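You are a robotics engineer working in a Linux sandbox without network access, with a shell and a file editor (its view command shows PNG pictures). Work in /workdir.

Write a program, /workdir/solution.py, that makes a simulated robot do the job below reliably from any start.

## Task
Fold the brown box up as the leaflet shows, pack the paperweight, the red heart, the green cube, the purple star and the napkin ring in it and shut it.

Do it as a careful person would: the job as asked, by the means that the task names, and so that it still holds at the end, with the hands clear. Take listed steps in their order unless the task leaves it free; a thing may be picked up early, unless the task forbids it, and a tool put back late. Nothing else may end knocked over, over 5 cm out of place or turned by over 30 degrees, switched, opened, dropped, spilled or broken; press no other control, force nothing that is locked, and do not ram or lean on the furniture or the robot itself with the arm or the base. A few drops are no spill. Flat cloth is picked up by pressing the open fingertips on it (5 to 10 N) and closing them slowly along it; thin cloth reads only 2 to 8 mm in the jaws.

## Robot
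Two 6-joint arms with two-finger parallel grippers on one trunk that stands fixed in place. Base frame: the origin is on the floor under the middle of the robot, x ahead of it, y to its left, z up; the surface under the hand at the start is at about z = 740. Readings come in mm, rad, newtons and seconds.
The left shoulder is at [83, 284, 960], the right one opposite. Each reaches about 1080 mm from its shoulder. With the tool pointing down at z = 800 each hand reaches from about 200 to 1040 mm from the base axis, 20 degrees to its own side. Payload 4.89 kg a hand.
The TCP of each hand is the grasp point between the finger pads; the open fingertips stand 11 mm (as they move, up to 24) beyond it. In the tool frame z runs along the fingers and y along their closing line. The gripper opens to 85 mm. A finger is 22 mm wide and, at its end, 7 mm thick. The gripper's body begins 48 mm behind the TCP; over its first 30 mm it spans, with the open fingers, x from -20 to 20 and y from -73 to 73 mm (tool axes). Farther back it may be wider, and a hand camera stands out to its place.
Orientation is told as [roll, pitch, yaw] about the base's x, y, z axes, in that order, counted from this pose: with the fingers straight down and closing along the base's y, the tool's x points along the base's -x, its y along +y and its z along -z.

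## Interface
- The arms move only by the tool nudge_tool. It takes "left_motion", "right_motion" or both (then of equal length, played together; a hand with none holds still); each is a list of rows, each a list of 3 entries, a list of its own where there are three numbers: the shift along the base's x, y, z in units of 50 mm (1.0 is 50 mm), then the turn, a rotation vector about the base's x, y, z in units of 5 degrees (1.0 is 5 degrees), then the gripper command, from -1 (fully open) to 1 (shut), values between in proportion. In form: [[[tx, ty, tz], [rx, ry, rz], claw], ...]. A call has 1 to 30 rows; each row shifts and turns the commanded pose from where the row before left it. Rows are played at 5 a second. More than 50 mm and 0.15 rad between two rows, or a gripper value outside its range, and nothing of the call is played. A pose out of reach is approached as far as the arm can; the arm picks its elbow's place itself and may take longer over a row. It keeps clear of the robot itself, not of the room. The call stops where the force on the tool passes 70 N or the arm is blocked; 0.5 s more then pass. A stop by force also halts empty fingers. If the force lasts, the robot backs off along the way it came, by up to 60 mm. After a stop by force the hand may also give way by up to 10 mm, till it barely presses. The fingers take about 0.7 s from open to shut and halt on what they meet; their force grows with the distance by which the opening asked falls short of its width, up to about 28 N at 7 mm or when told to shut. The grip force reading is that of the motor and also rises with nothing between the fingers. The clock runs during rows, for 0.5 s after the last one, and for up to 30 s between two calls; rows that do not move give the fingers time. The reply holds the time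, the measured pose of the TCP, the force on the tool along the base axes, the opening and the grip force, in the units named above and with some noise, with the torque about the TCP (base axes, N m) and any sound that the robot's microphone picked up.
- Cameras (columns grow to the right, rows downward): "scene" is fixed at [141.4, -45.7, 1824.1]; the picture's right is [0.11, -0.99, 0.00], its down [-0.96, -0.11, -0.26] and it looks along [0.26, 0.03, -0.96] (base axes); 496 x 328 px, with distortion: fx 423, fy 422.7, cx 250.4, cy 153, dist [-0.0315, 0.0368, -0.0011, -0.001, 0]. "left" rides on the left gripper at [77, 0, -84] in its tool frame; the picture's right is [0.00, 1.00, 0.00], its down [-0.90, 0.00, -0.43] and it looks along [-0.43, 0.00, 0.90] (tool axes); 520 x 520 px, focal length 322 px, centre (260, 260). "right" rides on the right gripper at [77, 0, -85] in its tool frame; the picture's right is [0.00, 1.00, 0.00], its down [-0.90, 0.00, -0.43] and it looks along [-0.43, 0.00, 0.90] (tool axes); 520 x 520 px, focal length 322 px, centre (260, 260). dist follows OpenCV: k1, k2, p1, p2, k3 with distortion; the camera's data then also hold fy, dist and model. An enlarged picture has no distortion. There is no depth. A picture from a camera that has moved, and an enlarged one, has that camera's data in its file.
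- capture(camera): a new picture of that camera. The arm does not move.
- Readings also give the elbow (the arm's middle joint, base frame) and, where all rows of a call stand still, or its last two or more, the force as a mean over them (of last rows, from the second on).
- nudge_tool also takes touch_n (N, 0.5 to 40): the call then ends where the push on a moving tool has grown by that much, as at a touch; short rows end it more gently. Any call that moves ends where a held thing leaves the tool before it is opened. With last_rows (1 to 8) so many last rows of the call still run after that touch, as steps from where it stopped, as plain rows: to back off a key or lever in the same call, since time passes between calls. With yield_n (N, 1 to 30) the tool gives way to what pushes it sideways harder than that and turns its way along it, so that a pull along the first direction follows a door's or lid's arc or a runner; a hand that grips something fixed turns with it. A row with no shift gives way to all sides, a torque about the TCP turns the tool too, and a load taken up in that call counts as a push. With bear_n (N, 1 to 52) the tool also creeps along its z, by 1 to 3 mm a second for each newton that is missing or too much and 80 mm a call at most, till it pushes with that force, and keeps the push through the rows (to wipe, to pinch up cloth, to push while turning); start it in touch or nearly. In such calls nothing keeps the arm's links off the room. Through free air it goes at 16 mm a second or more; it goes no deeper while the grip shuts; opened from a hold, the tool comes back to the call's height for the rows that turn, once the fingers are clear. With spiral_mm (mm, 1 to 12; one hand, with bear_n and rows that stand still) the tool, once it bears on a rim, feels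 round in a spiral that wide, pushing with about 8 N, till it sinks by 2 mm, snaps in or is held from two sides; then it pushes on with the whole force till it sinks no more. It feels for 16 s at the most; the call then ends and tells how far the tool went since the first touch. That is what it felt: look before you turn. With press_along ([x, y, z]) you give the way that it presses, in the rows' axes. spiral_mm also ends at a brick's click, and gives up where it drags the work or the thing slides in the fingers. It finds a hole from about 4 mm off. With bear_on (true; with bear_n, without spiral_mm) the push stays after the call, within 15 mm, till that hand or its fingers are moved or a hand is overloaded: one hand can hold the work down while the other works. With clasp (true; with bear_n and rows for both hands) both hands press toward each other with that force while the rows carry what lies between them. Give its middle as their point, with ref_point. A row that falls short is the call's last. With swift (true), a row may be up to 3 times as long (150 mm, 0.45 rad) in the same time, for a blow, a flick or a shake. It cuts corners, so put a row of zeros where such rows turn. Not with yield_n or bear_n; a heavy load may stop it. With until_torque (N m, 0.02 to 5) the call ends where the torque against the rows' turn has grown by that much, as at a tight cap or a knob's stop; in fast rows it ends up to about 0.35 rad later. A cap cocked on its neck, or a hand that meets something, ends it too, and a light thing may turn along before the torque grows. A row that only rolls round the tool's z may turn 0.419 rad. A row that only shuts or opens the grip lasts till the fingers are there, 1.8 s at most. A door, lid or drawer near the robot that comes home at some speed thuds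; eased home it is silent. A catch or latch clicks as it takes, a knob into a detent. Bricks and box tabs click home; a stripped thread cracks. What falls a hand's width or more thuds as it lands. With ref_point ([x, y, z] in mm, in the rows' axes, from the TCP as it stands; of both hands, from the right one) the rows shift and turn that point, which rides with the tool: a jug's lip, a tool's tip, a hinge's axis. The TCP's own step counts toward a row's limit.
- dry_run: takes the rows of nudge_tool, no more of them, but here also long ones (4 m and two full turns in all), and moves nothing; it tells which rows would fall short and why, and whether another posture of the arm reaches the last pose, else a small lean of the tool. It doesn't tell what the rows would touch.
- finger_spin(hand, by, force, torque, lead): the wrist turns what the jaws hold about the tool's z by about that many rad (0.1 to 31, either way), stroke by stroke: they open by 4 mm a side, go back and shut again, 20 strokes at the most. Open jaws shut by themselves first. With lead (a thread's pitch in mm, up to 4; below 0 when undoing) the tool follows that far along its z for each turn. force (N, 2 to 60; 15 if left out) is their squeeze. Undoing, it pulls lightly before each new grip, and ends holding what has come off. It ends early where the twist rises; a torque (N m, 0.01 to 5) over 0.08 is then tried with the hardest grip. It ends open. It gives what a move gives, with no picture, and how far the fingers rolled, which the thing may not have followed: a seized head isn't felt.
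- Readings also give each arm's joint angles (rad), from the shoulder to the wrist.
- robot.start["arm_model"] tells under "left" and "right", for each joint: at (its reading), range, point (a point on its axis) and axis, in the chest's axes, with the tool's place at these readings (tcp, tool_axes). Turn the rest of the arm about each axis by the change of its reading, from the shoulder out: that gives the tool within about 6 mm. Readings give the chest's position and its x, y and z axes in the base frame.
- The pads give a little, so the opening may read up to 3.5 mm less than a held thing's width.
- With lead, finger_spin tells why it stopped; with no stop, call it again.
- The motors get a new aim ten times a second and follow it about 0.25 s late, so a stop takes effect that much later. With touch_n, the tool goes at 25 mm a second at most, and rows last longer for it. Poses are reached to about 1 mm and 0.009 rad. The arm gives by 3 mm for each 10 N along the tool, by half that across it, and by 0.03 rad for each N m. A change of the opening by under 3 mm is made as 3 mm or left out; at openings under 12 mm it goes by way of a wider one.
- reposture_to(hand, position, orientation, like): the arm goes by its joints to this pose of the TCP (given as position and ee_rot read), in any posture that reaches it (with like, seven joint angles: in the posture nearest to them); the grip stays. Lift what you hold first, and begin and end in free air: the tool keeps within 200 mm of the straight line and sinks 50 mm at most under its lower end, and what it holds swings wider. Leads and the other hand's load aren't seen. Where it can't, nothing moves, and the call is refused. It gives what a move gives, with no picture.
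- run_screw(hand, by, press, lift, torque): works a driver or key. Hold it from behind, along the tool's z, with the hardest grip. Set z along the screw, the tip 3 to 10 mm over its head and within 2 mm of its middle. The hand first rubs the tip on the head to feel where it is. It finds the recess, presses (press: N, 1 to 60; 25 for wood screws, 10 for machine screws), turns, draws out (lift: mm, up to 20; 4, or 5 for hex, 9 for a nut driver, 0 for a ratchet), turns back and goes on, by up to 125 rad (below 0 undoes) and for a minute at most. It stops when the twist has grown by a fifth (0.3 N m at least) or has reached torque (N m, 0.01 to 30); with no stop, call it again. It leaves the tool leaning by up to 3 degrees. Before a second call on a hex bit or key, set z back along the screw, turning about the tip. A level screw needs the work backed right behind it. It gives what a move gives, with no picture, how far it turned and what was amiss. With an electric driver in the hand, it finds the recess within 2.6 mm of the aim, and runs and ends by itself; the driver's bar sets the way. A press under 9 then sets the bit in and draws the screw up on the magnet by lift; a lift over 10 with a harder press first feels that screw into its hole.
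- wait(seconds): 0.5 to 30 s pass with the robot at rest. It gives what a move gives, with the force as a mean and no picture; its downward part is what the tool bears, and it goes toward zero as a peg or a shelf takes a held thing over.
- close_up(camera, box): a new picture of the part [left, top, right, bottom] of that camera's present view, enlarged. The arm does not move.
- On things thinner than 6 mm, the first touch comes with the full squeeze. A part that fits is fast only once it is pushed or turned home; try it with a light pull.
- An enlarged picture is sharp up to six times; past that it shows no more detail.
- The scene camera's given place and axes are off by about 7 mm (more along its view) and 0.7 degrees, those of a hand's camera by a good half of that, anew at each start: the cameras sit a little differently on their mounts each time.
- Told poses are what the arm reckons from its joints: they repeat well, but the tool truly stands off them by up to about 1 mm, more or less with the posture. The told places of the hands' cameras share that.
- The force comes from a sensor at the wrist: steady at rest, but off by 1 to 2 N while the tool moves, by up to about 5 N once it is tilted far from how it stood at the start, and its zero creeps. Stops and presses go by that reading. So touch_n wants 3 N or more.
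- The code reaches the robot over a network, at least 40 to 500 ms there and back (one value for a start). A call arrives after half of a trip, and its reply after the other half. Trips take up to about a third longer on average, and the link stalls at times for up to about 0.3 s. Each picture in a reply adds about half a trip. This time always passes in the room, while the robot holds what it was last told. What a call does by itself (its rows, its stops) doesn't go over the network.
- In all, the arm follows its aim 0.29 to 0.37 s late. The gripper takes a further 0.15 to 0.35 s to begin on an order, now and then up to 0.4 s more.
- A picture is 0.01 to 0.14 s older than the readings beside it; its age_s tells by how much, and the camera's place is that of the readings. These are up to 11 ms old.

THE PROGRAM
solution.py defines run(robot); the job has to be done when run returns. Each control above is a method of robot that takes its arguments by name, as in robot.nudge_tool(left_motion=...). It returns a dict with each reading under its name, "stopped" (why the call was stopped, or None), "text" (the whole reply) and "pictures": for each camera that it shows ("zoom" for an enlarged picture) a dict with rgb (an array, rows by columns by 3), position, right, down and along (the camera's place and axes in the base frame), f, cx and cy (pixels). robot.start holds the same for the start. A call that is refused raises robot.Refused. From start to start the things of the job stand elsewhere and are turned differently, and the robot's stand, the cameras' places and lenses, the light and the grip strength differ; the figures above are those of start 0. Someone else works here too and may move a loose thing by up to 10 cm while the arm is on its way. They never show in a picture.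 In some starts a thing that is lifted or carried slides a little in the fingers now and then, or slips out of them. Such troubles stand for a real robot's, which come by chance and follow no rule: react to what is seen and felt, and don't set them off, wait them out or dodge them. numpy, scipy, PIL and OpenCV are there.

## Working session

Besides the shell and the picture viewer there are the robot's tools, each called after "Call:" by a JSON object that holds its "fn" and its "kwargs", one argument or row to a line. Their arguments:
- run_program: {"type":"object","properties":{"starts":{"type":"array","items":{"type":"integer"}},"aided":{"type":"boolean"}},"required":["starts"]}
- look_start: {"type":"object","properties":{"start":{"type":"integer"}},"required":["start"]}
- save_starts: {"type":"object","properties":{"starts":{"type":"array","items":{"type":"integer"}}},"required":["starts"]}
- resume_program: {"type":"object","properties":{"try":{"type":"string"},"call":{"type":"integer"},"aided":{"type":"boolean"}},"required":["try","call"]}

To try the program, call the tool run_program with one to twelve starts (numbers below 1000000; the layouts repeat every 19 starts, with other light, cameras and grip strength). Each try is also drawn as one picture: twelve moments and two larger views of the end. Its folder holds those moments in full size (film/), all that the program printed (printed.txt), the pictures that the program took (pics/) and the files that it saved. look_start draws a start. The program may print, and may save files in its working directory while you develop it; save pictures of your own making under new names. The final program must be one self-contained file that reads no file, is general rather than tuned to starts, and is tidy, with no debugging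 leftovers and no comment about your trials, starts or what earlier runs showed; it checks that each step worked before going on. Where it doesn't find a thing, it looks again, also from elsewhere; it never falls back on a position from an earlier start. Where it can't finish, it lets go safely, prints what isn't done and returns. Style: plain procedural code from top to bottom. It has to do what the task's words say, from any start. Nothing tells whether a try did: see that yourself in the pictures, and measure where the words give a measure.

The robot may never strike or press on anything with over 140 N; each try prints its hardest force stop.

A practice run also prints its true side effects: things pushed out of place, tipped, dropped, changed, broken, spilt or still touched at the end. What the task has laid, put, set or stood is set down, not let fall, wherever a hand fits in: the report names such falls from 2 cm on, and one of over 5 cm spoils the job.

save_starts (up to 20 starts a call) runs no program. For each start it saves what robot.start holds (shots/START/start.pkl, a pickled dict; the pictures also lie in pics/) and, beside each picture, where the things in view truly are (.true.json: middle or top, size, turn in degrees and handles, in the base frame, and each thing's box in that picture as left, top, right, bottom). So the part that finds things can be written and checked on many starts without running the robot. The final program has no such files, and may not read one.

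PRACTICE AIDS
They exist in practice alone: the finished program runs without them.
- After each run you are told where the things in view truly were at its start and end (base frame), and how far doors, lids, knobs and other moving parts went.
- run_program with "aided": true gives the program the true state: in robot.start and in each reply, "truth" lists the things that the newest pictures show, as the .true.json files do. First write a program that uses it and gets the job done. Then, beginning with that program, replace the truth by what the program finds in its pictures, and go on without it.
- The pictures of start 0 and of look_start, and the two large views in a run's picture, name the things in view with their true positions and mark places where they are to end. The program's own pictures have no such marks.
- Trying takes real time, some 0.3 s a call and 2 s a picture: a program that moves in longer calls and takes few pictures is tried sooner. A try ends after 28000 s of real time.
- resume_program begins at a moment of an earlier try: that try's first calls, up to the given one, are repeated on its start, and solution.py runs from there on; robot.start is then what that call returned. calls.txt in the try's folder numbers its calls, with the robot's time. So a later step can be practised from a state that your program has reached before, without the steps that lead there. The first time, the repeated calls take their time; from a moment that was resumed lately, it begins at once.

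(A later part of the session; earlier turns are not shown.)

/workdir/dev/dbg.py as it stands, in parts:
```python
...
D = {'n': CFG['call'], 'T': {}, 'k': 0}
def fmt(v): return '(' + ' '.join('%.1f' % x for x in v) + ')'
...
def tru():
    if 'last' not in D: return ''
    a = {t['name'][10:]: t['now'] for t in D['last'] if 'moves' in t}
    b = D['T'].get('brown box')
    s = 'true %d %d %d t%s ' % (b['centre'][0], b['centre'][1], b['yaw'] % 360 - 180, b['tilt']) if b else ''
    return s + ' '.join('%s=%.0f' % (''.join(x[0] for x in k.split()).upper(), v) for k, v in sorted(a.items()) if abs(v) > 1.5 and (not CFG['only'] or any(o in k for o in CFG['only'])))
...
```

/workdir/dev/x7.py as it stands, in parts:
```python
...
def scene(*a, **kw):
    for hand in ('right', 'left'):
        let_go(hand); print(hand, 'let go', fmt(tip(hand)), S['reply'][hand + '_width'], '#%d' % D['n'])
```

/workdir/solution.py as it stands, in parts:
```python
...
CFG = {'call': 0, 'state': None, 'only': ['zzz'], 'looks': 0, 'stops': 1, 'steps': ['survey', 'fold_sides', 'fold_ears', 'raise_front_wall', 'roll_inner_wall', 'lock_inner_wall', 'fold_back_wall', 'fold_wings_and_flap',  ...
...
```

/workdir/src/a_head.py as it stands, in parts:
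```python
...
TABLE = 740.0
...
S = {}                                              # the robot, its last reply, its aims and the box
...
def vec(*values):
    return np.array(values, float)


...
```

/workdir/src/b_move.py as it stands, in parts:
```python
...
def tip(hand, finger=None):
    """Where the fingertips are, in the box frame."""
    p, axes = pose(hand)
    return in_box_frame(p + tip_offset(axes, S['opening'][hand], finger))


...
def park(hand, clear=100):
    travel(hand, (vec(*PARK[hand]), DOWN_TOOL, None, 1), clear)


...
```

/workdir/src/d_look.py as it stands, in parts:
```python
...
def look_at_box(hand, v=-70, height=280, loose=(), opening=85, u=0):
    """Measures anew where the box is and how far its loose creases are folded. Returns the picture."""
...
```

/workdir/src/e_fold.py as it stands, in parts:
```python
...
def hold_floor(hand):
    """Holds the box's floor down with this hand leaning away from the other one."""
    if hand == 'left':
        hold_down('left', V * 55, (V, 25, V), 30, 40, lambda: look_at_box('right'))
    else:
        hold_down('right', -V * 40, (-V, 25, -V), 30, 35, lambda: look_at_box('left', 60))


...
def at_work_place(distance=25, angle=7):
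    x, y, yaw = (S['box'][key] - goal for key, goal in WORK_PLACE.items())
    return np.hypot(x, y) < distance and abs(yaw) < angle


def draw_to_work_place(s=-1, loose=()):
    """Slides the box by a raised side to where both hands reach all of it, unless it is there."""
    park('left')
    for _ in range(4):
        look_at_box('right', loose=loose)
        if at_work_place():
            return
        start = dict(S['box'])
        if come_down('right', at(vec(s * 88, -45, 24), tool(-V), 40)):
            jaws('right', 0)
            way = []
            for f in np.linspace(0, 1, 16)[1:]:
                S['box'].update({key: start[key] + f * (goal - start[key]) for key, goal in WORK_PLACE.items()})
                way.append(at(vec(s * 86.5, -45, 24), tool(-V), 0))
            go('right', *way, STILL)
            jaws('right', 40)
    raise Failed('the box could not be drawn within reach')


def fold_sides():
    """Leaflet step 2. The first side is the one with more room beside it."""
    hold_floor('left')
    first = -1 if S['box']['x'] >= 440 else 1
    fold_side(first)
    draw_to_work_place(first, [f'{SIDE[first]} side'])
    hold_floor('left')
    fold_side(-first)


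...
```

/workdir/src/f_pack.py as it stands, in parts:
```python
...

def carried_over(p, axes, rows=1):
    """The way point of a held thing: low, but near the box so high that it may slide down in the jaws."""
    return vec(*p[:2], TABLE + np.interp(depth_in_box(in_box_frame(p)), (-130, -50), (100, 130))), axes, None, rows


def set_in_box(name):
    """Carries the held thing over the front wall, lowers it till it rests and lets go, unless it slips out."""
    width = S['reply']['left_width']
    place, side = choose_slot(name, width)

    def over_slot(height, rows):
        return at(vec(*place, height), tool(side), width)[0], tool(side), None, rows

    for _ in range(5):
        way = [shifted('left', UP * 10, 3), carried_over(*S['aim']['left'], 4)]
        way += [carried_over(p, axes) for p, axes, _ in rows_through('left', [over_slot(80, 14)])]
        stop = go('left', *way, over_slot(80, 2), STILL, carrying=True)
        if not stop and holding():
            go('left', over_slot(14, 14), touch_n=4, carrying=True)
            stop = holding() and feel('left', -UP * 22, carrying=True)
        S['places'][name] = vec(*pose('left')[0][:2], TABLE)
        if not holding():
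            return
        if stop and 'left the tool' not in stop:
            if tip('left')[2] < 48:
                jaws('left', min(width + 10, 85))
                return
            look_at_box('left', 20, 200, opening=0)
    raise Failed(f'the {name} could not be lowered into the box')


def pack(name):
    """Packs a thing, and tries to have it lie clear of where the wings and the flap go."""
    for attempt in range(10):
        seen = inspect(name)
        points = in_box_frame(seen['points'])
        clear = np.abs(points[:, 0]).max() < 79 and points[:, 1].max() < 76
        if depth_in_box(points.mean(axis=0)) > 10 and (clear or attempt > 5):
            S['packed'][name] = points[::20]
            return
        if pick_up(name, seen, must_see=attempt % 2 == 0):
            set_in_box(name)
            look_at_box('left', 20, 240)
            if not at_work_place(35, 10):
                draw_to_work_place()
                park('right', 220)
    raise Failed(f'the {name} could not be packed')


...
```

```bash
cd /workdir && cat > dev/x10.py <<'E'
# emulate the shove of start 404: one carry is made too low, so that the thing pushes the front wall
_set2 = set_in_box
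def set_in_box(name):
    global carried_over
    if name == CFG.get('low', 'red heart') and not D.get('shoved'):
        D['shoved'] = True; good = carried_over
        carried_over = lambda p, axes, rows=1: (vec(*p[:2], TABLE + 62), axes, None, rows)
        try: return _set2(name)
        finally: carried_over = good
    return _set2(name)
_draw = draw_to_work_place
def draw_to_work_place(*a):
    print('  draw from %.0f %.0f %.0f #%d' % (S['box']['x'], S['box']['y'], S['box']['yaw'], D['n'])); scene('before')
    _draw(*a)
    print('  drawn to %.0f %.0f %.0f #%d' % (S['box']['x'], S['box']['y'], S['box']['yaw'], D['n']), tru()); scene('after')
E
python3 dev/build.py pack_things: 065_start404:pack_things x=x10.py looks=0 only=zzz
```

```text
resume 065_start404 call 257
```

Call:
{"fn": "resume_program", "kwargs": {
  "try": "065_start404",
  "call": 257,
  "aided": true
}}

```text
start 404: the program ran to its end; ended at 773 s after 41 calls; force stops 0; side effects: order heart is still touched; picture: runs/066_start404/film.png
truly, at the start (base frame, mm): brown box middle [496.0, -262.0, 741.0], turned 155.0 degrees; paperweight middle [507.0, 262.0, 757.0], turned 178.0 degrees; brown box inside top [495.0, -263.0, 743.0], turned 155.0 degrees; red heart middle [581.0, 216.0, 757.0], turned -171.0 degrees; green cube middle [504.0, 174.0, 762.0], turned -160.0 degrees; purple star middle [579.0, 125.0, 757.0], turned -149.0 degrees; napkin ring middle [501.0, 86.0, 759.0], turned -138.0 degrees; brown box front wall middle [546.0, -155.0, 741.0], turned to -0.0 degrees (shut 90.0, open 0.0); brown box left front ear middle [648.0, -204.0, 741.0], turned to -0.0 degrees (shut 90.0, open 0.0); brown box left side middle [598.0, -310.0, 741.0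], turned to 0.0 degrees (shut 90.0, open 0.0); brown box wall top middle [559.0, -128.0, 741.0], turned to -0.0 degrees (shut 90.0, open 0.0); brown box inner wall middle [572.0, -101.0, 741.0], turned to -0.0 degrees (shut 90.0, open 0.0); box leaflet middle [793.0, -172.0, 873.0], turned -84.0 degrees; brown box right front ear middle [444.0, -107.0, 741.0], turned to -0.0 degrees (shut 90.0, open 0.0); brown box right side middle [394.0, -214.0, 741.0], turned to 0.0 degrees (shut 90.0, open 0.0); brown box back wall middle [446.0, -369.0, 741.0], turned to -0.0 degrees (shut 90.0, open 0.0)
truly, at the end (base frame, mm): brown box middle [375.0, -557.0, 741.0], turned 177.0 degrees; paperweight middle [379.0, -506.0, 752.0], turned 87.0 degrees; brown box inside top [374.0, -559.0, 743.0], turned 177.0 degrees; red heart middle [399.0, -436.0, 786.0], turned 140.0 degrees; purple star middle [579.0, 125.0, 757.0], turned -149.0 degrees; napkin ring middle [501.0, 86.0, 759.0], turned -138.0 degrees; brown box wall top middle [379.0, -469.0, 795.0], turned to 84.5 degrees (shut 90.0, open 0.0); brown box front wall middle [379.0, -465.0, 768.0], turned to 89.5 degrees (shut 90.0, open 0.0); brown box inner wall middle [379.0, -472.0, 769.0], turned to 94.6 degrees (shut 90.0, open 0.0); brown box left front ear middle [437.0, -472.0, 768.0], turned to 89.6 degrees (shut 90.0, open 0.0); brown box right front ear middle [322.0, -466.0, 768.0], turned to 89.6 degrees (shut 90.0, open 0.0); brown box left side middle [461.0, -561.0, 768.0], turned to 89.1 degrees (shut 90.0, open 0.0); brown box right side middle [288.0, -553.0, 768.0], turned to 89.1 degrees (shut 90.0, open 0.0); brown box left back ear middle [428.0, -648.0, 768.0], turned to 91.1 degrees (shut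 90.0, open 0.0); brown box right back ear middle [313.0, -642.0, 768.0], turned to 90.8 degrees (shut 90.0, open 0.0); brown box back wall middle [369.0, -671.0, 756.0], turned to 33.3 degrees (shut 90.0, open 0.0)
truly, parts that move: brown box front wall turns from 90 (shut) to 0 (open) degrees: -0 at the start, -0 to 91.8 on the way, 89.5 at the end; brown box left front ear turns from 90 (shut) to 0 (open) degrees: -0 at the start, -26.8 to 160.1 on the way, 89.6 at the end; brown box left side turns from 90 (shut) to 0 (open) degrees: 0 at the start, 0 to 146 on the way, 89.1 at the end; brown box wall top turns from 90 (shut) to 0 (open) degrees: -0 at the start, -0 to 91 on the way, 84.5 at the end; brown box inner wall turns from 90 (shut) to 0 (open) degrees: -0 at the start, -0 to 124.1 on the way, 94.6 at the end; brown box right front ear turns from 90 (shut) to 0 (open) degrees: -0 at the start, -15.9 to 158 on the way, 89.6 at the end; brown box right side turns from 90 (shut) to 0 (open) degrees: 0 at the start, 0 to 142 on the way, 89.1 at the end; brown box back wall turns from 90 (shut) to 0 (open) degrees: -0 at the start, -0.2 to 90.5 on the way, 33.3 at the end
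== pack_things #257 back=31 
  red heart planned 41.8 got 43.9 calls 285..296 tip (-3.9 -19.7 38.1)
line 154, in move < line 161, in go < line 975, in set_in_box < line 1243, in set_in_box < line 1278, in set_in_box < line 1000, in pack < line 1011, in pack_things < line 1255, in run <run_path>.Failed: a hand could not reach its aim
#296 {'left': ('(-3.9 -19.7 38.1)', '(-0.3 0.3 -0.4)'), 'right': ('(51.8 -169.0 348.4)', '(-0.2 0.6 0.3)')}
```

```bash
cd /workdir && python3 - <<'E'
def rep(f,a,b):
    s=open(f).read(); assert s.count(a)==1,(f,a); open(f,'w').write(s.replace(a,b))
rep('src/f_pack.py','''            look_at_box('left', 20, 240)
            if not at_work_place(35, 10):
                draw_to_work_place()
                park('right', 220)
''','''            check_box_place(240, 85)
''')
rep('src/f_pack.py','''            look_at_box('left', 20, 200, opening=0)
''','''            check_box_place(200, 0)
''')
rep('src/f_pack.py','''def carried_over(p, axes, rows=1):''','''def check_box_place(height, opening):
    """Looks at the open box, and draws it back if it has been moved away."""
    look_at_box('left', 20, height, opening=opening)
    if not at_work_place(35, 10):
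        draw_to_work_place()
        park('right', 220)


def carried_over(p, axes, rows=1):''')
rep('dev/x10.py','''        try: return _set2(name)
        finally: carried_over = good
    return _set2(name)
''','''        D['good'] = good
    return _set2(name)
_feel = feel
def feel(*a, **kw):
    global carried_over
    if 'good' in D: carried_over = D.pop('good')
    return _feel(*a, **kw)
''')
E
python3 dev/build.py pack_things: 065_start404:pack_things x=x10.py looks=0 only=zzz
```

```text
resume 065_start404 call 257
```

Call:
{"fn": "resume_program", "kwargs": {
  "try": "065_start404",
  "call": 257,
  "aided": true
}}

```text
start 404: the program ran to its end; ended at 780 s after 46 calls; force stops 0; side effects: order heart is still touched; picture: runs/067_start404/film.png
truly, at the start (base frame, mm): brown box middle [496.0, -262.0, 741.0], turned 155.0 degrees; paperweight middle [507.0, 262.0, 757.0], turned 178.0 degrees; brown box inside top [495.0, -263.0, 743.0], turned 155.0 degrees; red heart middle [581.0, 216.0, 757.0], turned -171.0 degrees; green cube middle [504.0, 174.0, 762.0], turned -160.0 degrees; purple star middle [579.0, 125.0, 757.0], turned -149.0 degrees; napkin ring middle [501.0, 86.0, 759.0], turned -138.0 degrees; brown box front wall middle [546.0, -155.0, 741.0], turned to -0.0 degrees (shut 90.0, open 0.0); brown box left front ear middle [648.0, -204.0, 741.0], turned to -0.0 degrees (shut 90.0, open 0.0); brown box left side middle [598.0, -310.0, 741.0], turned to 0.0 degrees (shut 90.0, open 0.0); brown box wall top middle [559.0, -128.0, 741.0], turned to -0.0 degrees (shut 90.0, open 0.0); brown box inner wall middle [572.0, -101.0, 741.0], turned to -0.0 degrees (shut 90.0, open 0.0); box leaflet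 middle [793.0, -172.0, 873.0], turned -84.0 degrees; brown box right front ear middle [444.0, -107.0, 741.0], turned to -0.0 degrees (shut 90.0, open 0.0); brown box right side middle [394.0, -214.0, 741.0], turned to 0.0 degrees (shut 90.0, open 0.0); brown box back wall middle [446.0, -369.0, 741.0], turned to -0.0 degrees (shut 90.0, open 0.0)
truly, at the end (base frame, mm): brown box middle [402.0, -423.0, 741.0], turned 168.0 degrees; paperweight middle [412.0, -377.0, 752.0], turned 78.0 degrees; brown box inside top [402.0, -425.0, 743.0], turned 168.0 degrees; red heart middle [414.0, 205.0, 1086.0], turned -134.0 degrees; green cube middle [504.0, 174.0, 762.0], turned -160.0 degrees; purple star middle [579.0, 125.0, 757.0], turned -149.0 degrees; napkin ring middle [501.0, 86.0, 759.0], turned -138.0 degrees; brown box right side middle [317.0, -404.0, 768.0], turned to 89.1 degrees (shut 90.0, open 0.0); brown box right back ear middle [327.0, -496.0, 768.0], turned to 90.8 degrees (shut 90.0, open 0.0); brown box back wall middle [377.0, -534.0, 756.0], turned to 33.4 degrees (shut 90.0, open 0.0); brown box right front ear middle [365.0, -324.0, 768.0], turned to 89.6 degrees (shut 90.0, open 0.0); brown box right lid wing middle [278.0, -602.0, 836.0], turned to 89.8 degrees (shut 90.0, open 0.0); brown box left back ear middle [439.0, -521.0, 768.0], turned to 91.1 degrees (shut 90.0, open 0.0); brown box wall top middle [421.0, -337.0, 795.0], turned to 85.4 degrees (shut 90.0, open 0.0); brown box inner wall middle [420.0, -340.0, 769.0], turned to 93.8 degrees (shut 90.0, open 0.0); brown box front wall middle [422.0, -334.0, 768.0], turned to 89.5 degrees (shut 90.0, open 0.0)
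truly, parts that move: brown box front wall turns from 90 (shut) to 0 (open) degrees: -0 at the start, -0 to 89.5 on the way, 89.5 at the end; brown box left front ear turns from 90 (shut) to 0 (open) degrees: -0 at the start, -0 to 89.6 on the way, 89.6 at the end; brown box left side turns from 90 (shut) to 0 (open) degrees: 0 at the start, 0 to 89.1 on the way, 89.1 at the end; brown box wall top turns from 90 (shut) to 0 (open) degrees: -0 at the start, -0 to 85.6 on the way, 85.4 at the end; brown box inner wall turns from 90 (shut) to 0 (open) degrees: -0 at the start, -0 to 93.8 on the way, 93.8 at the end; brown box right front ear turns from 90 (shut) to 0 (open) degrees: -0 at the start, -0 to 89.6 on the way, 89.6 at the end; brown box right side turns from 90 (shut) to 0 (open) degrees: 0 at the start, 0 to 89.1 on the way, 89.1 at the end; brown box back wall turns from 90 (shut) to 0 (open) degrees: -0 at the start, -0 to 33.4 on the way, 33.4 at the end
== pack_things #257 back=31 
  draw from 402 -425 -12 #295
  red heart planned 41.8 got 43.9 calls 285..302 tip (-117.1 612.3 336.7)
line 154, in move < line 161, in go < line 248, in come_down < line 608, in draw_to_work_place < line 1293, in draw_to_work_place < line 963, in check_box_place < line 994, in set_in_box < line 1248, in set_in_box < line 1284, in set_in_box < line 1008, in pack < line 1016, in pack_things < line 1260, in run <run_path>.Failed: a hand could not reach its aim
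#302 {'left': ('(-117.1 612.3 336.7)', '(0.3 -0.8 -0.3)'), 'right': ('(-88.4 -44.4 62.4)', '(0.2 0.5 0.7)')}
```

```bash
cd /workdir && python3 - <<'E'
def rep(f,a,b):
    s=open(f).read(); assert s.count(a)==1,(f,a); open(f,'w').write(s.replace(a,b))
rep('src/e_fold.py','''def draw_to_work_place(s=-1, loose=()):
    """Slides the box by a raised side to where both hands reach all of it, unless it is there."""
''','''def handy_side():
    """The side of the box that has more room beside it for the right hand."""
    return -1 if S['box']['x'] >= 440 else 1


def draw_to_work_place(raised=None, loose=()):
    """Slides the box by a raised side to where both hands reach all of it, unless it is there."""
''')
rep('src/e_fold.py','''        start = dict(S['box'])
''','''        start, s = dict(S['box']), raised or handy_side()
''')
rep('src/e_fold.py','''    """Leaflet step 2. The first side is the one with more room beside it."""
    hold_floor('left')
    first = -1 if S['box']['x'] >= 440 else 1
''','''    """Leaflet step 2."""
    hold_floor('left')
    first = handy_side()
''')
E
python3 dev/build.py pack_things: 065_start404:pack_things x=x10.py looks=0 only=zzz
```

```text
resume 065_start404 call 257
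```

Call:
{"fn": "resume_program", "kwargs": {
  "try": "065_start404",
  "call": 257,
  "aided": true
}}

```text
start 404: the program ran to its end; ended at 1038 s after 136 calls; force stops 0; side effects: none; picture: runs/068_start404/film.png
truly, at the start (base frame, mm): brown box middle [496.0, -262.0, 741.0], turned 155.0 degrees; paperweight middle [507.0, 262.0, 757.0], turned 178.0 degrees; brown box inside top [495.0, -263.0, 743.0], turned 155.0 degrees; red heart middle [581.0, 216.0, 757.0], turned -171.0 degrees; green cube middle [504.0, 174.0, 762.0], turned -160.0 degrees; purple star middle [579.0, 125.0, 757.0], turned -149.0 degrees; napkin ring middle [501.0, 86.0, 759.0], turned -138.0 degrees; brown box front wall middle [546.0, -155.0, 741.0], turned to -0.0 degrees (shut 90.0, open 0.0); brown box left front ear middle [648.0, -204.0, 741.0], turned to -0.0 degrees (shut 90.0, open 0.0); brown box left side middle [598.0, -310.0, 741.0], turned to 0.0 degrees (shut 90.0, open 0.0); brown box wall top middle [559.0, -128.0, 741.0], turned to -0.0 degrees (shut 90.0, open 0.0); brown box inner wall middle [572.0, -101.0, 741.0], turned to -0.0 degrees (shut 90.0, open 0.0); box leaflet middle [793.0, -172.0, 873.0], turned -84.0 degrees; brown box right front ear middle [444.0, -107.0, 741.0], turned to -0.0 degrees (shut 90.0, open 0.0); brown box right side middle [394.0, -214.0, 741.0], turned to 0.0 degrees (shut 90.0, open 0.0); brown box back wall middle [446.0, -369.0, 741.0], turned to -0.0 degrees (shut 90.0, open 0.0)
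truly, at the end (base frame, mm): brown box middle [445.0, -258.0, 741.0], turned -179.0 degrees; paperweight middle [444.0, -213.0, 752.0], turned 90.0 degrees; brown box inside top [445.0, -259.0, 743.0], turned -179.0 degrees; purple star middle [494.0, -268.0, 752.0], turned -140.0 degrees; napkin ring middle [395.0, -266.0, 754.0], turned -109.0 degrees; small carrying board middle [542.0, 173.0, 744.0], turned 178.0 degrees; brown box back wall middle [447.0, -350.0, 768.0], turned to 87.7 degrees (shut 90.0, open 0.0); brown box right back ear middle [389.0, -347.0, 768.0], turned to 90.3 degrees (shut 90.0, open 0.0); brown box left back ear middle [504.0, -345.0, 768.0], turned to 90.0 degrees (shut 90.0, open 0.0)
truly, parts that move: brown box front wall turns from 90 (shut) to 0 (open) degrees: -0 at the start, -0 to 89.5 on the way, 89.5 at the end; brown box left front ear turns from 90 (shut) to 0 (open) degrees: -0 at the start, -0 to 89.6 on the way, 89.6 at the end; brown box left side turns from 90 (shut) to 0 (open) degrees: 0 at the start, 0 to 89.5 on the way, 89.4 at the end; brown box wall top turns from 90 (shut) to 0 (open) degrees: -0 at the start, -0 to 85.6 on the way, 85.2 at the end; brown box inner wall turns from 90 (shut) to 0 (open) degrees: -0 at the start, -0 to 94 on the way, 94 at the end; brown box right front ear turns from 90 (shut) to 0 (open) degrees: -0 at the start, -0 to 89.6 on the way, 89.6 at the end; brown box right side turns from 90 (shut) to 0 (open) degrees: 0 at the start, 0 to 89.4 on the way, 89.4 at the end; brown box back wall turns from 90 (shut) to 0 (open) degrees: -0 at the start, -0 to 90.5 on the way, 87.7 at the end
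== pack_things #257 back=31 
  draw from 403 -424 -13 #295
  drawn to 445 -261 1 #308 true 445 -260 1 t0 
== shut_lid #370 
  lid fit 88/92/90:377,0.96 true 445 -258 1 t0 
== end #393 t=1038
```

```bash
cd /workdir && cat > dev/x11.py <<'E'
_go = go
def go(hand, *way, **kw):
    r = _go(hand, *way, **kw)
    if kw.get('carrying') and r and 'left the tool' in r: print('  slip', fmt(tip('left')), 'w', S['reply']['left_width'], '#%d' % D['n'])
    return r
E
python3 dev/build.py : looks=0 stops=0 only=zzz x=x11.py
```

```text
(no output)
```

Call:
{"fn": "run_program", "kwargs": {
  "starts": [404,47,40]
}}

```text
start 404: the program ran to its end; ended at 972 s after 367 calls; force stops 0; side effects: none; picture: runs/069_start404/film.png
truly, at the start (base frame, mm): brown box middle [496.0, -262.0, 741.0], turned 155.0 degrees; paperweight middle [507.0, 262.0, 757.0], turned 178.0 degrees; brown box inside top [495.0, -263.0, 743.0], turned 155.0 degrees; red heart middle [581.0, 216.0, 757.0], turned -171.0 degrees; green cube middle [504.0, 174.0, 762.0], turned -160.0 degrees; purple star middle [579.0, 125.0, 757.0], turned -149.0 degrees; napkin ring middle [501.0, 86.0, 759.0], turned -138.0 degrees; brown box front wall middle [546.0, -155.0, 741.0], turned to -0.0 degrees (shut 90.0, open 0.0); brown box left front ear middle [648.0, -204.0, 741.0], turned to -0.0 degrees (shut 90.0, open 0.0); brown box left side middle [598.0, -310.0, 741.0], turned to 0.0 degrees (shut 90.0, open 0.0); brown box wall top middle [559.0, -128.0, 741.0], turned to -0.0 degrees (shut 90.0, open 0.0); brown box inner wall middle [572.0, -101.0, 741.0], turned to -0.0 degrees (shut 90.0, open 0.0); box leaflet middle [793.0, -172.0, 873.0], turned -84.0 degrees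; brown box right front ear middle [444.0, -107.0, 741.0], turned to -0.0 degrees (shut 90.0, open 0.0); brown box right side middle [394.0, -214.0, 741.0], turned to 0.0 degrees (shut 90.0, open 0.0); brown box back wall middle [446.0, -369.0, 741.0], turned to -0.0 degrees (shut 90.0, open 0.0)
truly, at the end (base frame, mm): brown box middle [451.0, -262.0, 741.0], turned -179.0 degrees; small carrying board middle [542.0, 173.0, 744.0], turned 178.0 degrees; brown box back wall middle [452.0, -354.0, 768.0], turned to 87.8 degrees (shut 90.0, open 0.0); brown box right back ear middle [394.0, -350.0, 768.0], turned to 90.9 degrees (shut 90.0, open 0.0)
truly, parts that move: brown box front wall turns from 90 (shut) to 0 (open) degrees: -0 at the start, -0 to 91.8 on the way, 89.5 at the end; brown box left front ear turns from 90 (shut) to 0 (open) degrees: -0 at the start, -27.1 to 160.5 on the way, 89.6 at the end; brown box left side turns from 90 (shut) to 0 (open) degrees: 0 at the start, 0 to 146.1 on the way, 89.4 at the end; brown box wall top turns from 90 (shut) to 0 (open) degrees: -0 at the start, -0 to 92 on the way, 86.3 at the end; brown box inner wall turns from 90 (shut) to 0 (open) degrees: -0 at the start, -1.3 to 124 on the way, 92.9 at the end; brown box right front ear turns from 90 (shut) to 0 (open) degrees: -0 at the start, -19.9 to 158.9 on the way, 89.6 at the end; brown box right side turns from 90 (shut) to 0 (open) degrees: 0 at the start, 0 to 143.5 on the way, 89.4 at the end; brown box back wall turns from 90 (shut) to 0 (open) degrees: -0 at the start, -0.2 to 90.5 on the way, 87.8 at the end
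== survey #0 
== fold_sides #17 x=496 y=-263 yaw=-25 
== fold_ears #82 x=446 y=-261 yaw=0 far side=85 near side=83 
== raise_front_wall #118 
== roll_inner_wall #135 front=49 
== lock_inner_wall #149 
== fold_back_wall #169 
== fold_wings_and_f #182 floor=34 
== set_tray_down #245 far wing=91 near wing=91 flap=60 
== pack_things #256 back=32 
  red heart planned 41.9 got 43.9 calls 284..288 tip (0.5 -54.2 22.0)
== shut_lid #344 
  lid fit 88/89/90:424,0.94 
== end #367 t=972

start 47: the program ran to its end; ended at 898 s after 372 calls; force stops 0; side effects: none; picture: runs/069_start47/film.png
truly, at the start (base frame, mm): brown box middle [404.0, -183.0, 741.0], turned -173.0 degrees; paperweight middle [375.0, 76.0, 757.0], turned -77.0 degrees; brown box inside top [404.0, -185.0, 743.0], turned -173.0 degrees; red heart middle [400.0, 159.0, 757.0], turned -66.0 degrees; green cube middle [460.0, 95.0, 762.0], turned -55.0 degrees; purple star middle [488.0, 181.0, 757.0], turned -44.0 degrees; napkin ring middle [546.0, 115.0, 759.0], turned -33.0 degrees; teal t-shirt middle [707.0, 468.0, 786.0], its own corners (two of the hem, then the upper outer ends) [[712.0, 496.0, 786.0], [614.0, 458.0, 741.0], [690.0, 494.0, 741.0], [780.0, 349.0, 741.0]], the middle of its top edge [695.0, 439.0, 747.0], 12% lying open; brown box left side middle [516.0, -170.0, 741.0], turned to 0.0 degrees (shut 90.0, open 0.0); small carrying board middle [452.0, 132.0, 744.0], turned -77.0 degrees; brown box left back ear middle [530.0, -287.0, 741.0], turned to 0.0 degrees (shut 90.0, open 0.0); brown box left front ear middle [503.0, -54.0, 741.0], turned to -0.0 degrees (shut 90.0, open 0.0); brown box back wall middle [418.0, -301.0, 741.0], turned to -0.0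 degrees (shut 90.0, open 0.0); brown box front wall middle [390.0, -66.0, 741.0], turned to -0.0 degrees (shut 90.0, open 0.0); brown box wall top middle [387.0, -36.0, 741.0], turned to -0.0 degrees (shut 90.0, open 0.0); brown box left lid wing middle [533.0, -405.0, 741.0], turned to 0.0 degrees (shut 90.0, open 0.0)
truly, at the end (base frame, mm): brown box middle [453.0, -255.0, 741.0], turned -176.0 degrees; small carrying board middle [452.0, 132.0, 744.0], turned -77.0 degrees; brown box right back ear middle [401.0, -345.0, 768.0], turned to 92.0 degrees (shut 90.0, open 0.0); brown box back wall middle [459.0, -347.0, 768.0], turned to 87.9 degrees (shut 90.0, open 0.0)
truly, parts that move: brown box left side turns from 90 (shut) to 0 (open) degrees: 0 at the start, 0 to 145.7 on the way, 89.3 at the end; brown box left back ear turns from 90 (shut) to 0 (open) degrees: 0 at the start, -26 to 156.7 on the way, 91.6 at the end; brown box left front ear turns from 90 (shut) to 0 (open) degrees: -0 at the start, -26.1 to 157.9 on the way, 89.6 at the end; brown box back wall turns from 90 (shut) to 0 (open) degrees: -0 at the start, -0.2 to 90.5 on the way, 87.9 at the end; brown box front wall turns from 90 (shut) to 0 (open) degrees: -0 at the start, -0 to 91.9 on the way, 89.5 at the end; brown box wall top turns from 90 (shut) to 0 (open) degrees: -0 at the start, -0 to 92.4 on the way, 86.1 at the end; brown box left lid wing turns from 90 (shut) to 0 (open) degrees: 0 at the start, 0 to 154.7 on the way, 90.5 at the end; brown box lid flap turns from 90 (shut) to 0 (open) degrees: 0 at the start, 0 to 107.1 on the way, 87.6 at the end
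== survey #0 
== fold_sides #17 x=402 y=-183 yaw=7 
== fold_ears #82 x=447 y=-261 yaw=3 far side=85 near side=83 
== raise_front_wall #118 
== roll_inner_wall #136 front=49 
== lock_inner_wall #150 
== fold_back_wall #170 
== fold_wings_and_f #183 floor=35 
== set_tray_down #248 far wing=90 near wing=90 flap=56 
== pack_things #259 back=32 
  paperweight planned 41.4 got 42.4 calls 272..276 tip (0.1 42.1 12.3)
== shut_lid #349 
  lid fit 88/92/90:356,0.81 
== end #372 t=898

start 40: the program ran to its end; ended at 917 s after 370 calls; force stops 0; side effects: none; picture: runs/069_start40/film.png
truly, at the start (base frame, mm): brown box middle [414.0, -248.0, 741.0], turned -169.0 degrees; paperweight middle [490.0, 208.0, 757.0], turned 128.0 degrees; brown box inside top [414.0, -250.0, 743.0], turned -169.0 degrees; red heart middle [503.0, 121.0, 757.0], turned 139.0 degrees; green cube middle [421.0, 154.0, 762.0], turned 150.0 degrees; purple star middle [432.0, 65.0, 757.0], turned 161.0 degrees; napkin ring middle [351.0, 100.0, 759.0], turned 172.0 degrees; brown box left back ear middle [546.0, -343.0, 741.0], turned to 0.0 degrees (shut 90.0, open 0.0); box leaflet middle [806.0, -243.0, 873.0], turned -100.0 degrees; brown box left side middle [525.0, -227.0, 741.0], turned to -0.0 degrees (shut 90.0, open 0.0); brown box left lid wing middle [558.0, -460.0, 741.0], turned to 0.0 degrees (shut 90.0, open 0.0); brown box back wall middle [435.0, -364.0, 741.0], turned to -0.0 degrees (shut 90.0, open 0.0); teal t-shirt middle [707.0, 469.0, 786.0], its own corners (two of the hem, then the upper outer ends) [[712.0, 496.0, 786.0], [614.0, 458.0, 741.0], [690.0, 495.0, 741.0], [780.0, 349.0, 741.0]], the middle of its top edge [695.0, 440.0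, 747.0], 12% lying open; small carrying board middle [444.0, 124.0, 744.0], turned 128.0 degrees; brown box lid middle [456.0, -475.0, 741.0], turned to 0.0 degrees (shut 90.0, open 0.0); brown box left front ear middle [503.0, -111.0, 741.0], turned to -0.0 degrees (shut 90.0, open 0.0)
truly, at the end (base frame, mm): brown box middle [453.0, -259.0, 741.0], turned -177.0 degrees; small carrying board middle [444.0, 124.0, 744.0], turned 128.0 degrees; brown box right back ear middle [400.0, -350.0, 768.0], turned to 89.9 degrees (shut 90.0, open 0.0); brown box back wall middle [457.0, -352.0, 768.0], turned to 87.7 degrees (shut 90.0, open 0.0)
truly, parts that move: brown box left back ear turns from 90 (shut) to 0 (open) degrees: 0 at the start, -25.4 to 157.1 on the way, 89.8 at the end; brown box left side turns from 90 (shut) to 0 (open) degrees: -0 at the start, -0 to 145.5 on the way, 89.5 at the end; brown box left lid wing turns from 90 (shut) to 0 (open) degrees: 0 at the start, 0 to 156.3 on the way, 91.5 at the end; brown box back wall turns from 90 (shut) to 0 (open) degrees: -0 at the start, -0.5 to 90.5 on the way, 87.7 at the end; brown box lid turns from 90 (shut) to 0 (open) degrees: 0 at the start, -1.3 to 93.3 on the way, 93.3 at the end; brown box left front ear turns from 90 (shut) to 0 (open) degrees: -0 at the start, -25.5 to 157.6 on the way, 89.6 at the end; brown box lid flap turns from 90 (shut) to 0 (open) degrees: 0 at the start, 0 to 108.1 on the way, 86.5 at the end; brown box right lid wing turns from 90 (shut) to 0 (open) degrees: 0 at the start, 0 to 152.3 on the way, 89.1 at the end
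== survey #0 
== fold_sides #17 x=412 y=-248 yaw=11 
== fold_ears #82 x=449 y=-260 yaw=2 far side=85 near side=83 
== raise_front_wall #118 
== roll_inner_wall #136 front=48 
== lock_inner_wall #149 
== fold_back_wall #169 
== fold_wings_and_f #182 floor=35 
== set_tray_down #244 far wing=91 near wing=89 flap=60 
== pack_things #255 back=31 
== shut_lid #347 
  lid fit 88/92/90:360,0.91 
== end #370 t=917
```

```bash
cd /workdir && python3 dev/build.py final && cp solution.py dev/final_070.py && awk 'length>120 {print FNR": "length}' solution.py; sed -n '/^def check_box_place/,/^def pack_things/p' solution.py
```

```text
def check_box_place(height, opening):
    """Looks at the open box, and draws it back if it has been moved away."""
    look_at_box('left', 20, height, opening=opening)
    if not at_work_place(35, 10):
        draw_to_work_place()
        park('right', 220)


def carried_over(p, axes, rows=1):
    """The way point of a held thing: low, but near the box so high that it may slide down in the jaws."""
    return vec(*p[:2], TABLE + np.interp(depth_in_box(in_box_frame(p)), (-130, -50), (100, 130))), axes, None, rows


def set_in_box(name):
    """Carries the held thing over the front wall, lowers it till it rests and lets go, unless it slips out."""
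    width = S['reply']['left_width']
    place, side = choose_slot(name, width)

    def over_slot(height, rows):
        return at(vec(*place, height), tool(side), width)[0], tool(side), None, rows

    for _ in range(5):
        way = [shifted('left', UP * 10, 3), carried_over(*S['aim']['left'], 4)]
        way += [carried_over(p, axes) for p, axes, _ in rows_through('left', [over_slot(80, 14)])]
        stop = go('left', *way, over_slot(80, 2), STILL, carrying=True)
        if not stop and holding():
            go('left', over_slot(14, 14), touch_n=4, carrying=True)
            stop = holding() and feel('left', -UP * 22, carrying=True)
        S['places'][name] = vec(*pose('left')[0][:2], TABLE)
        if not holding():
            return
        if stop and 'left the tool' not in stop:
            if tip('left')[2] < 48:
                jaws('left', min(width + 10, 85))
                return
            check_box_place(200, 0)
    raise Failed(f'the {name} could not be lowered into the box')


def pack(name):
    """Packs a thing, and tries to have it lie clear of where the wings and the flap go."""
    for attempt in range(10):
        seen = inspect(name)
        points = in_box_frame(seen['points'])
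        clear = np.abs(points[:, 0]).max() < 79 and points[:, 1].max() < 76
        if depth_in_box(points.mean(axis=0)) > 10 and (clear or attempt > 5):
            S['packed'][name] = points[::20]
            return
        if pick_up(name, seen, must_see=attempt % 2 == 0):
            set_in_box(name)
            check_box_place(240, 85)
    raise Failed(f'the {name} could not be packed')


def pack_things():
```

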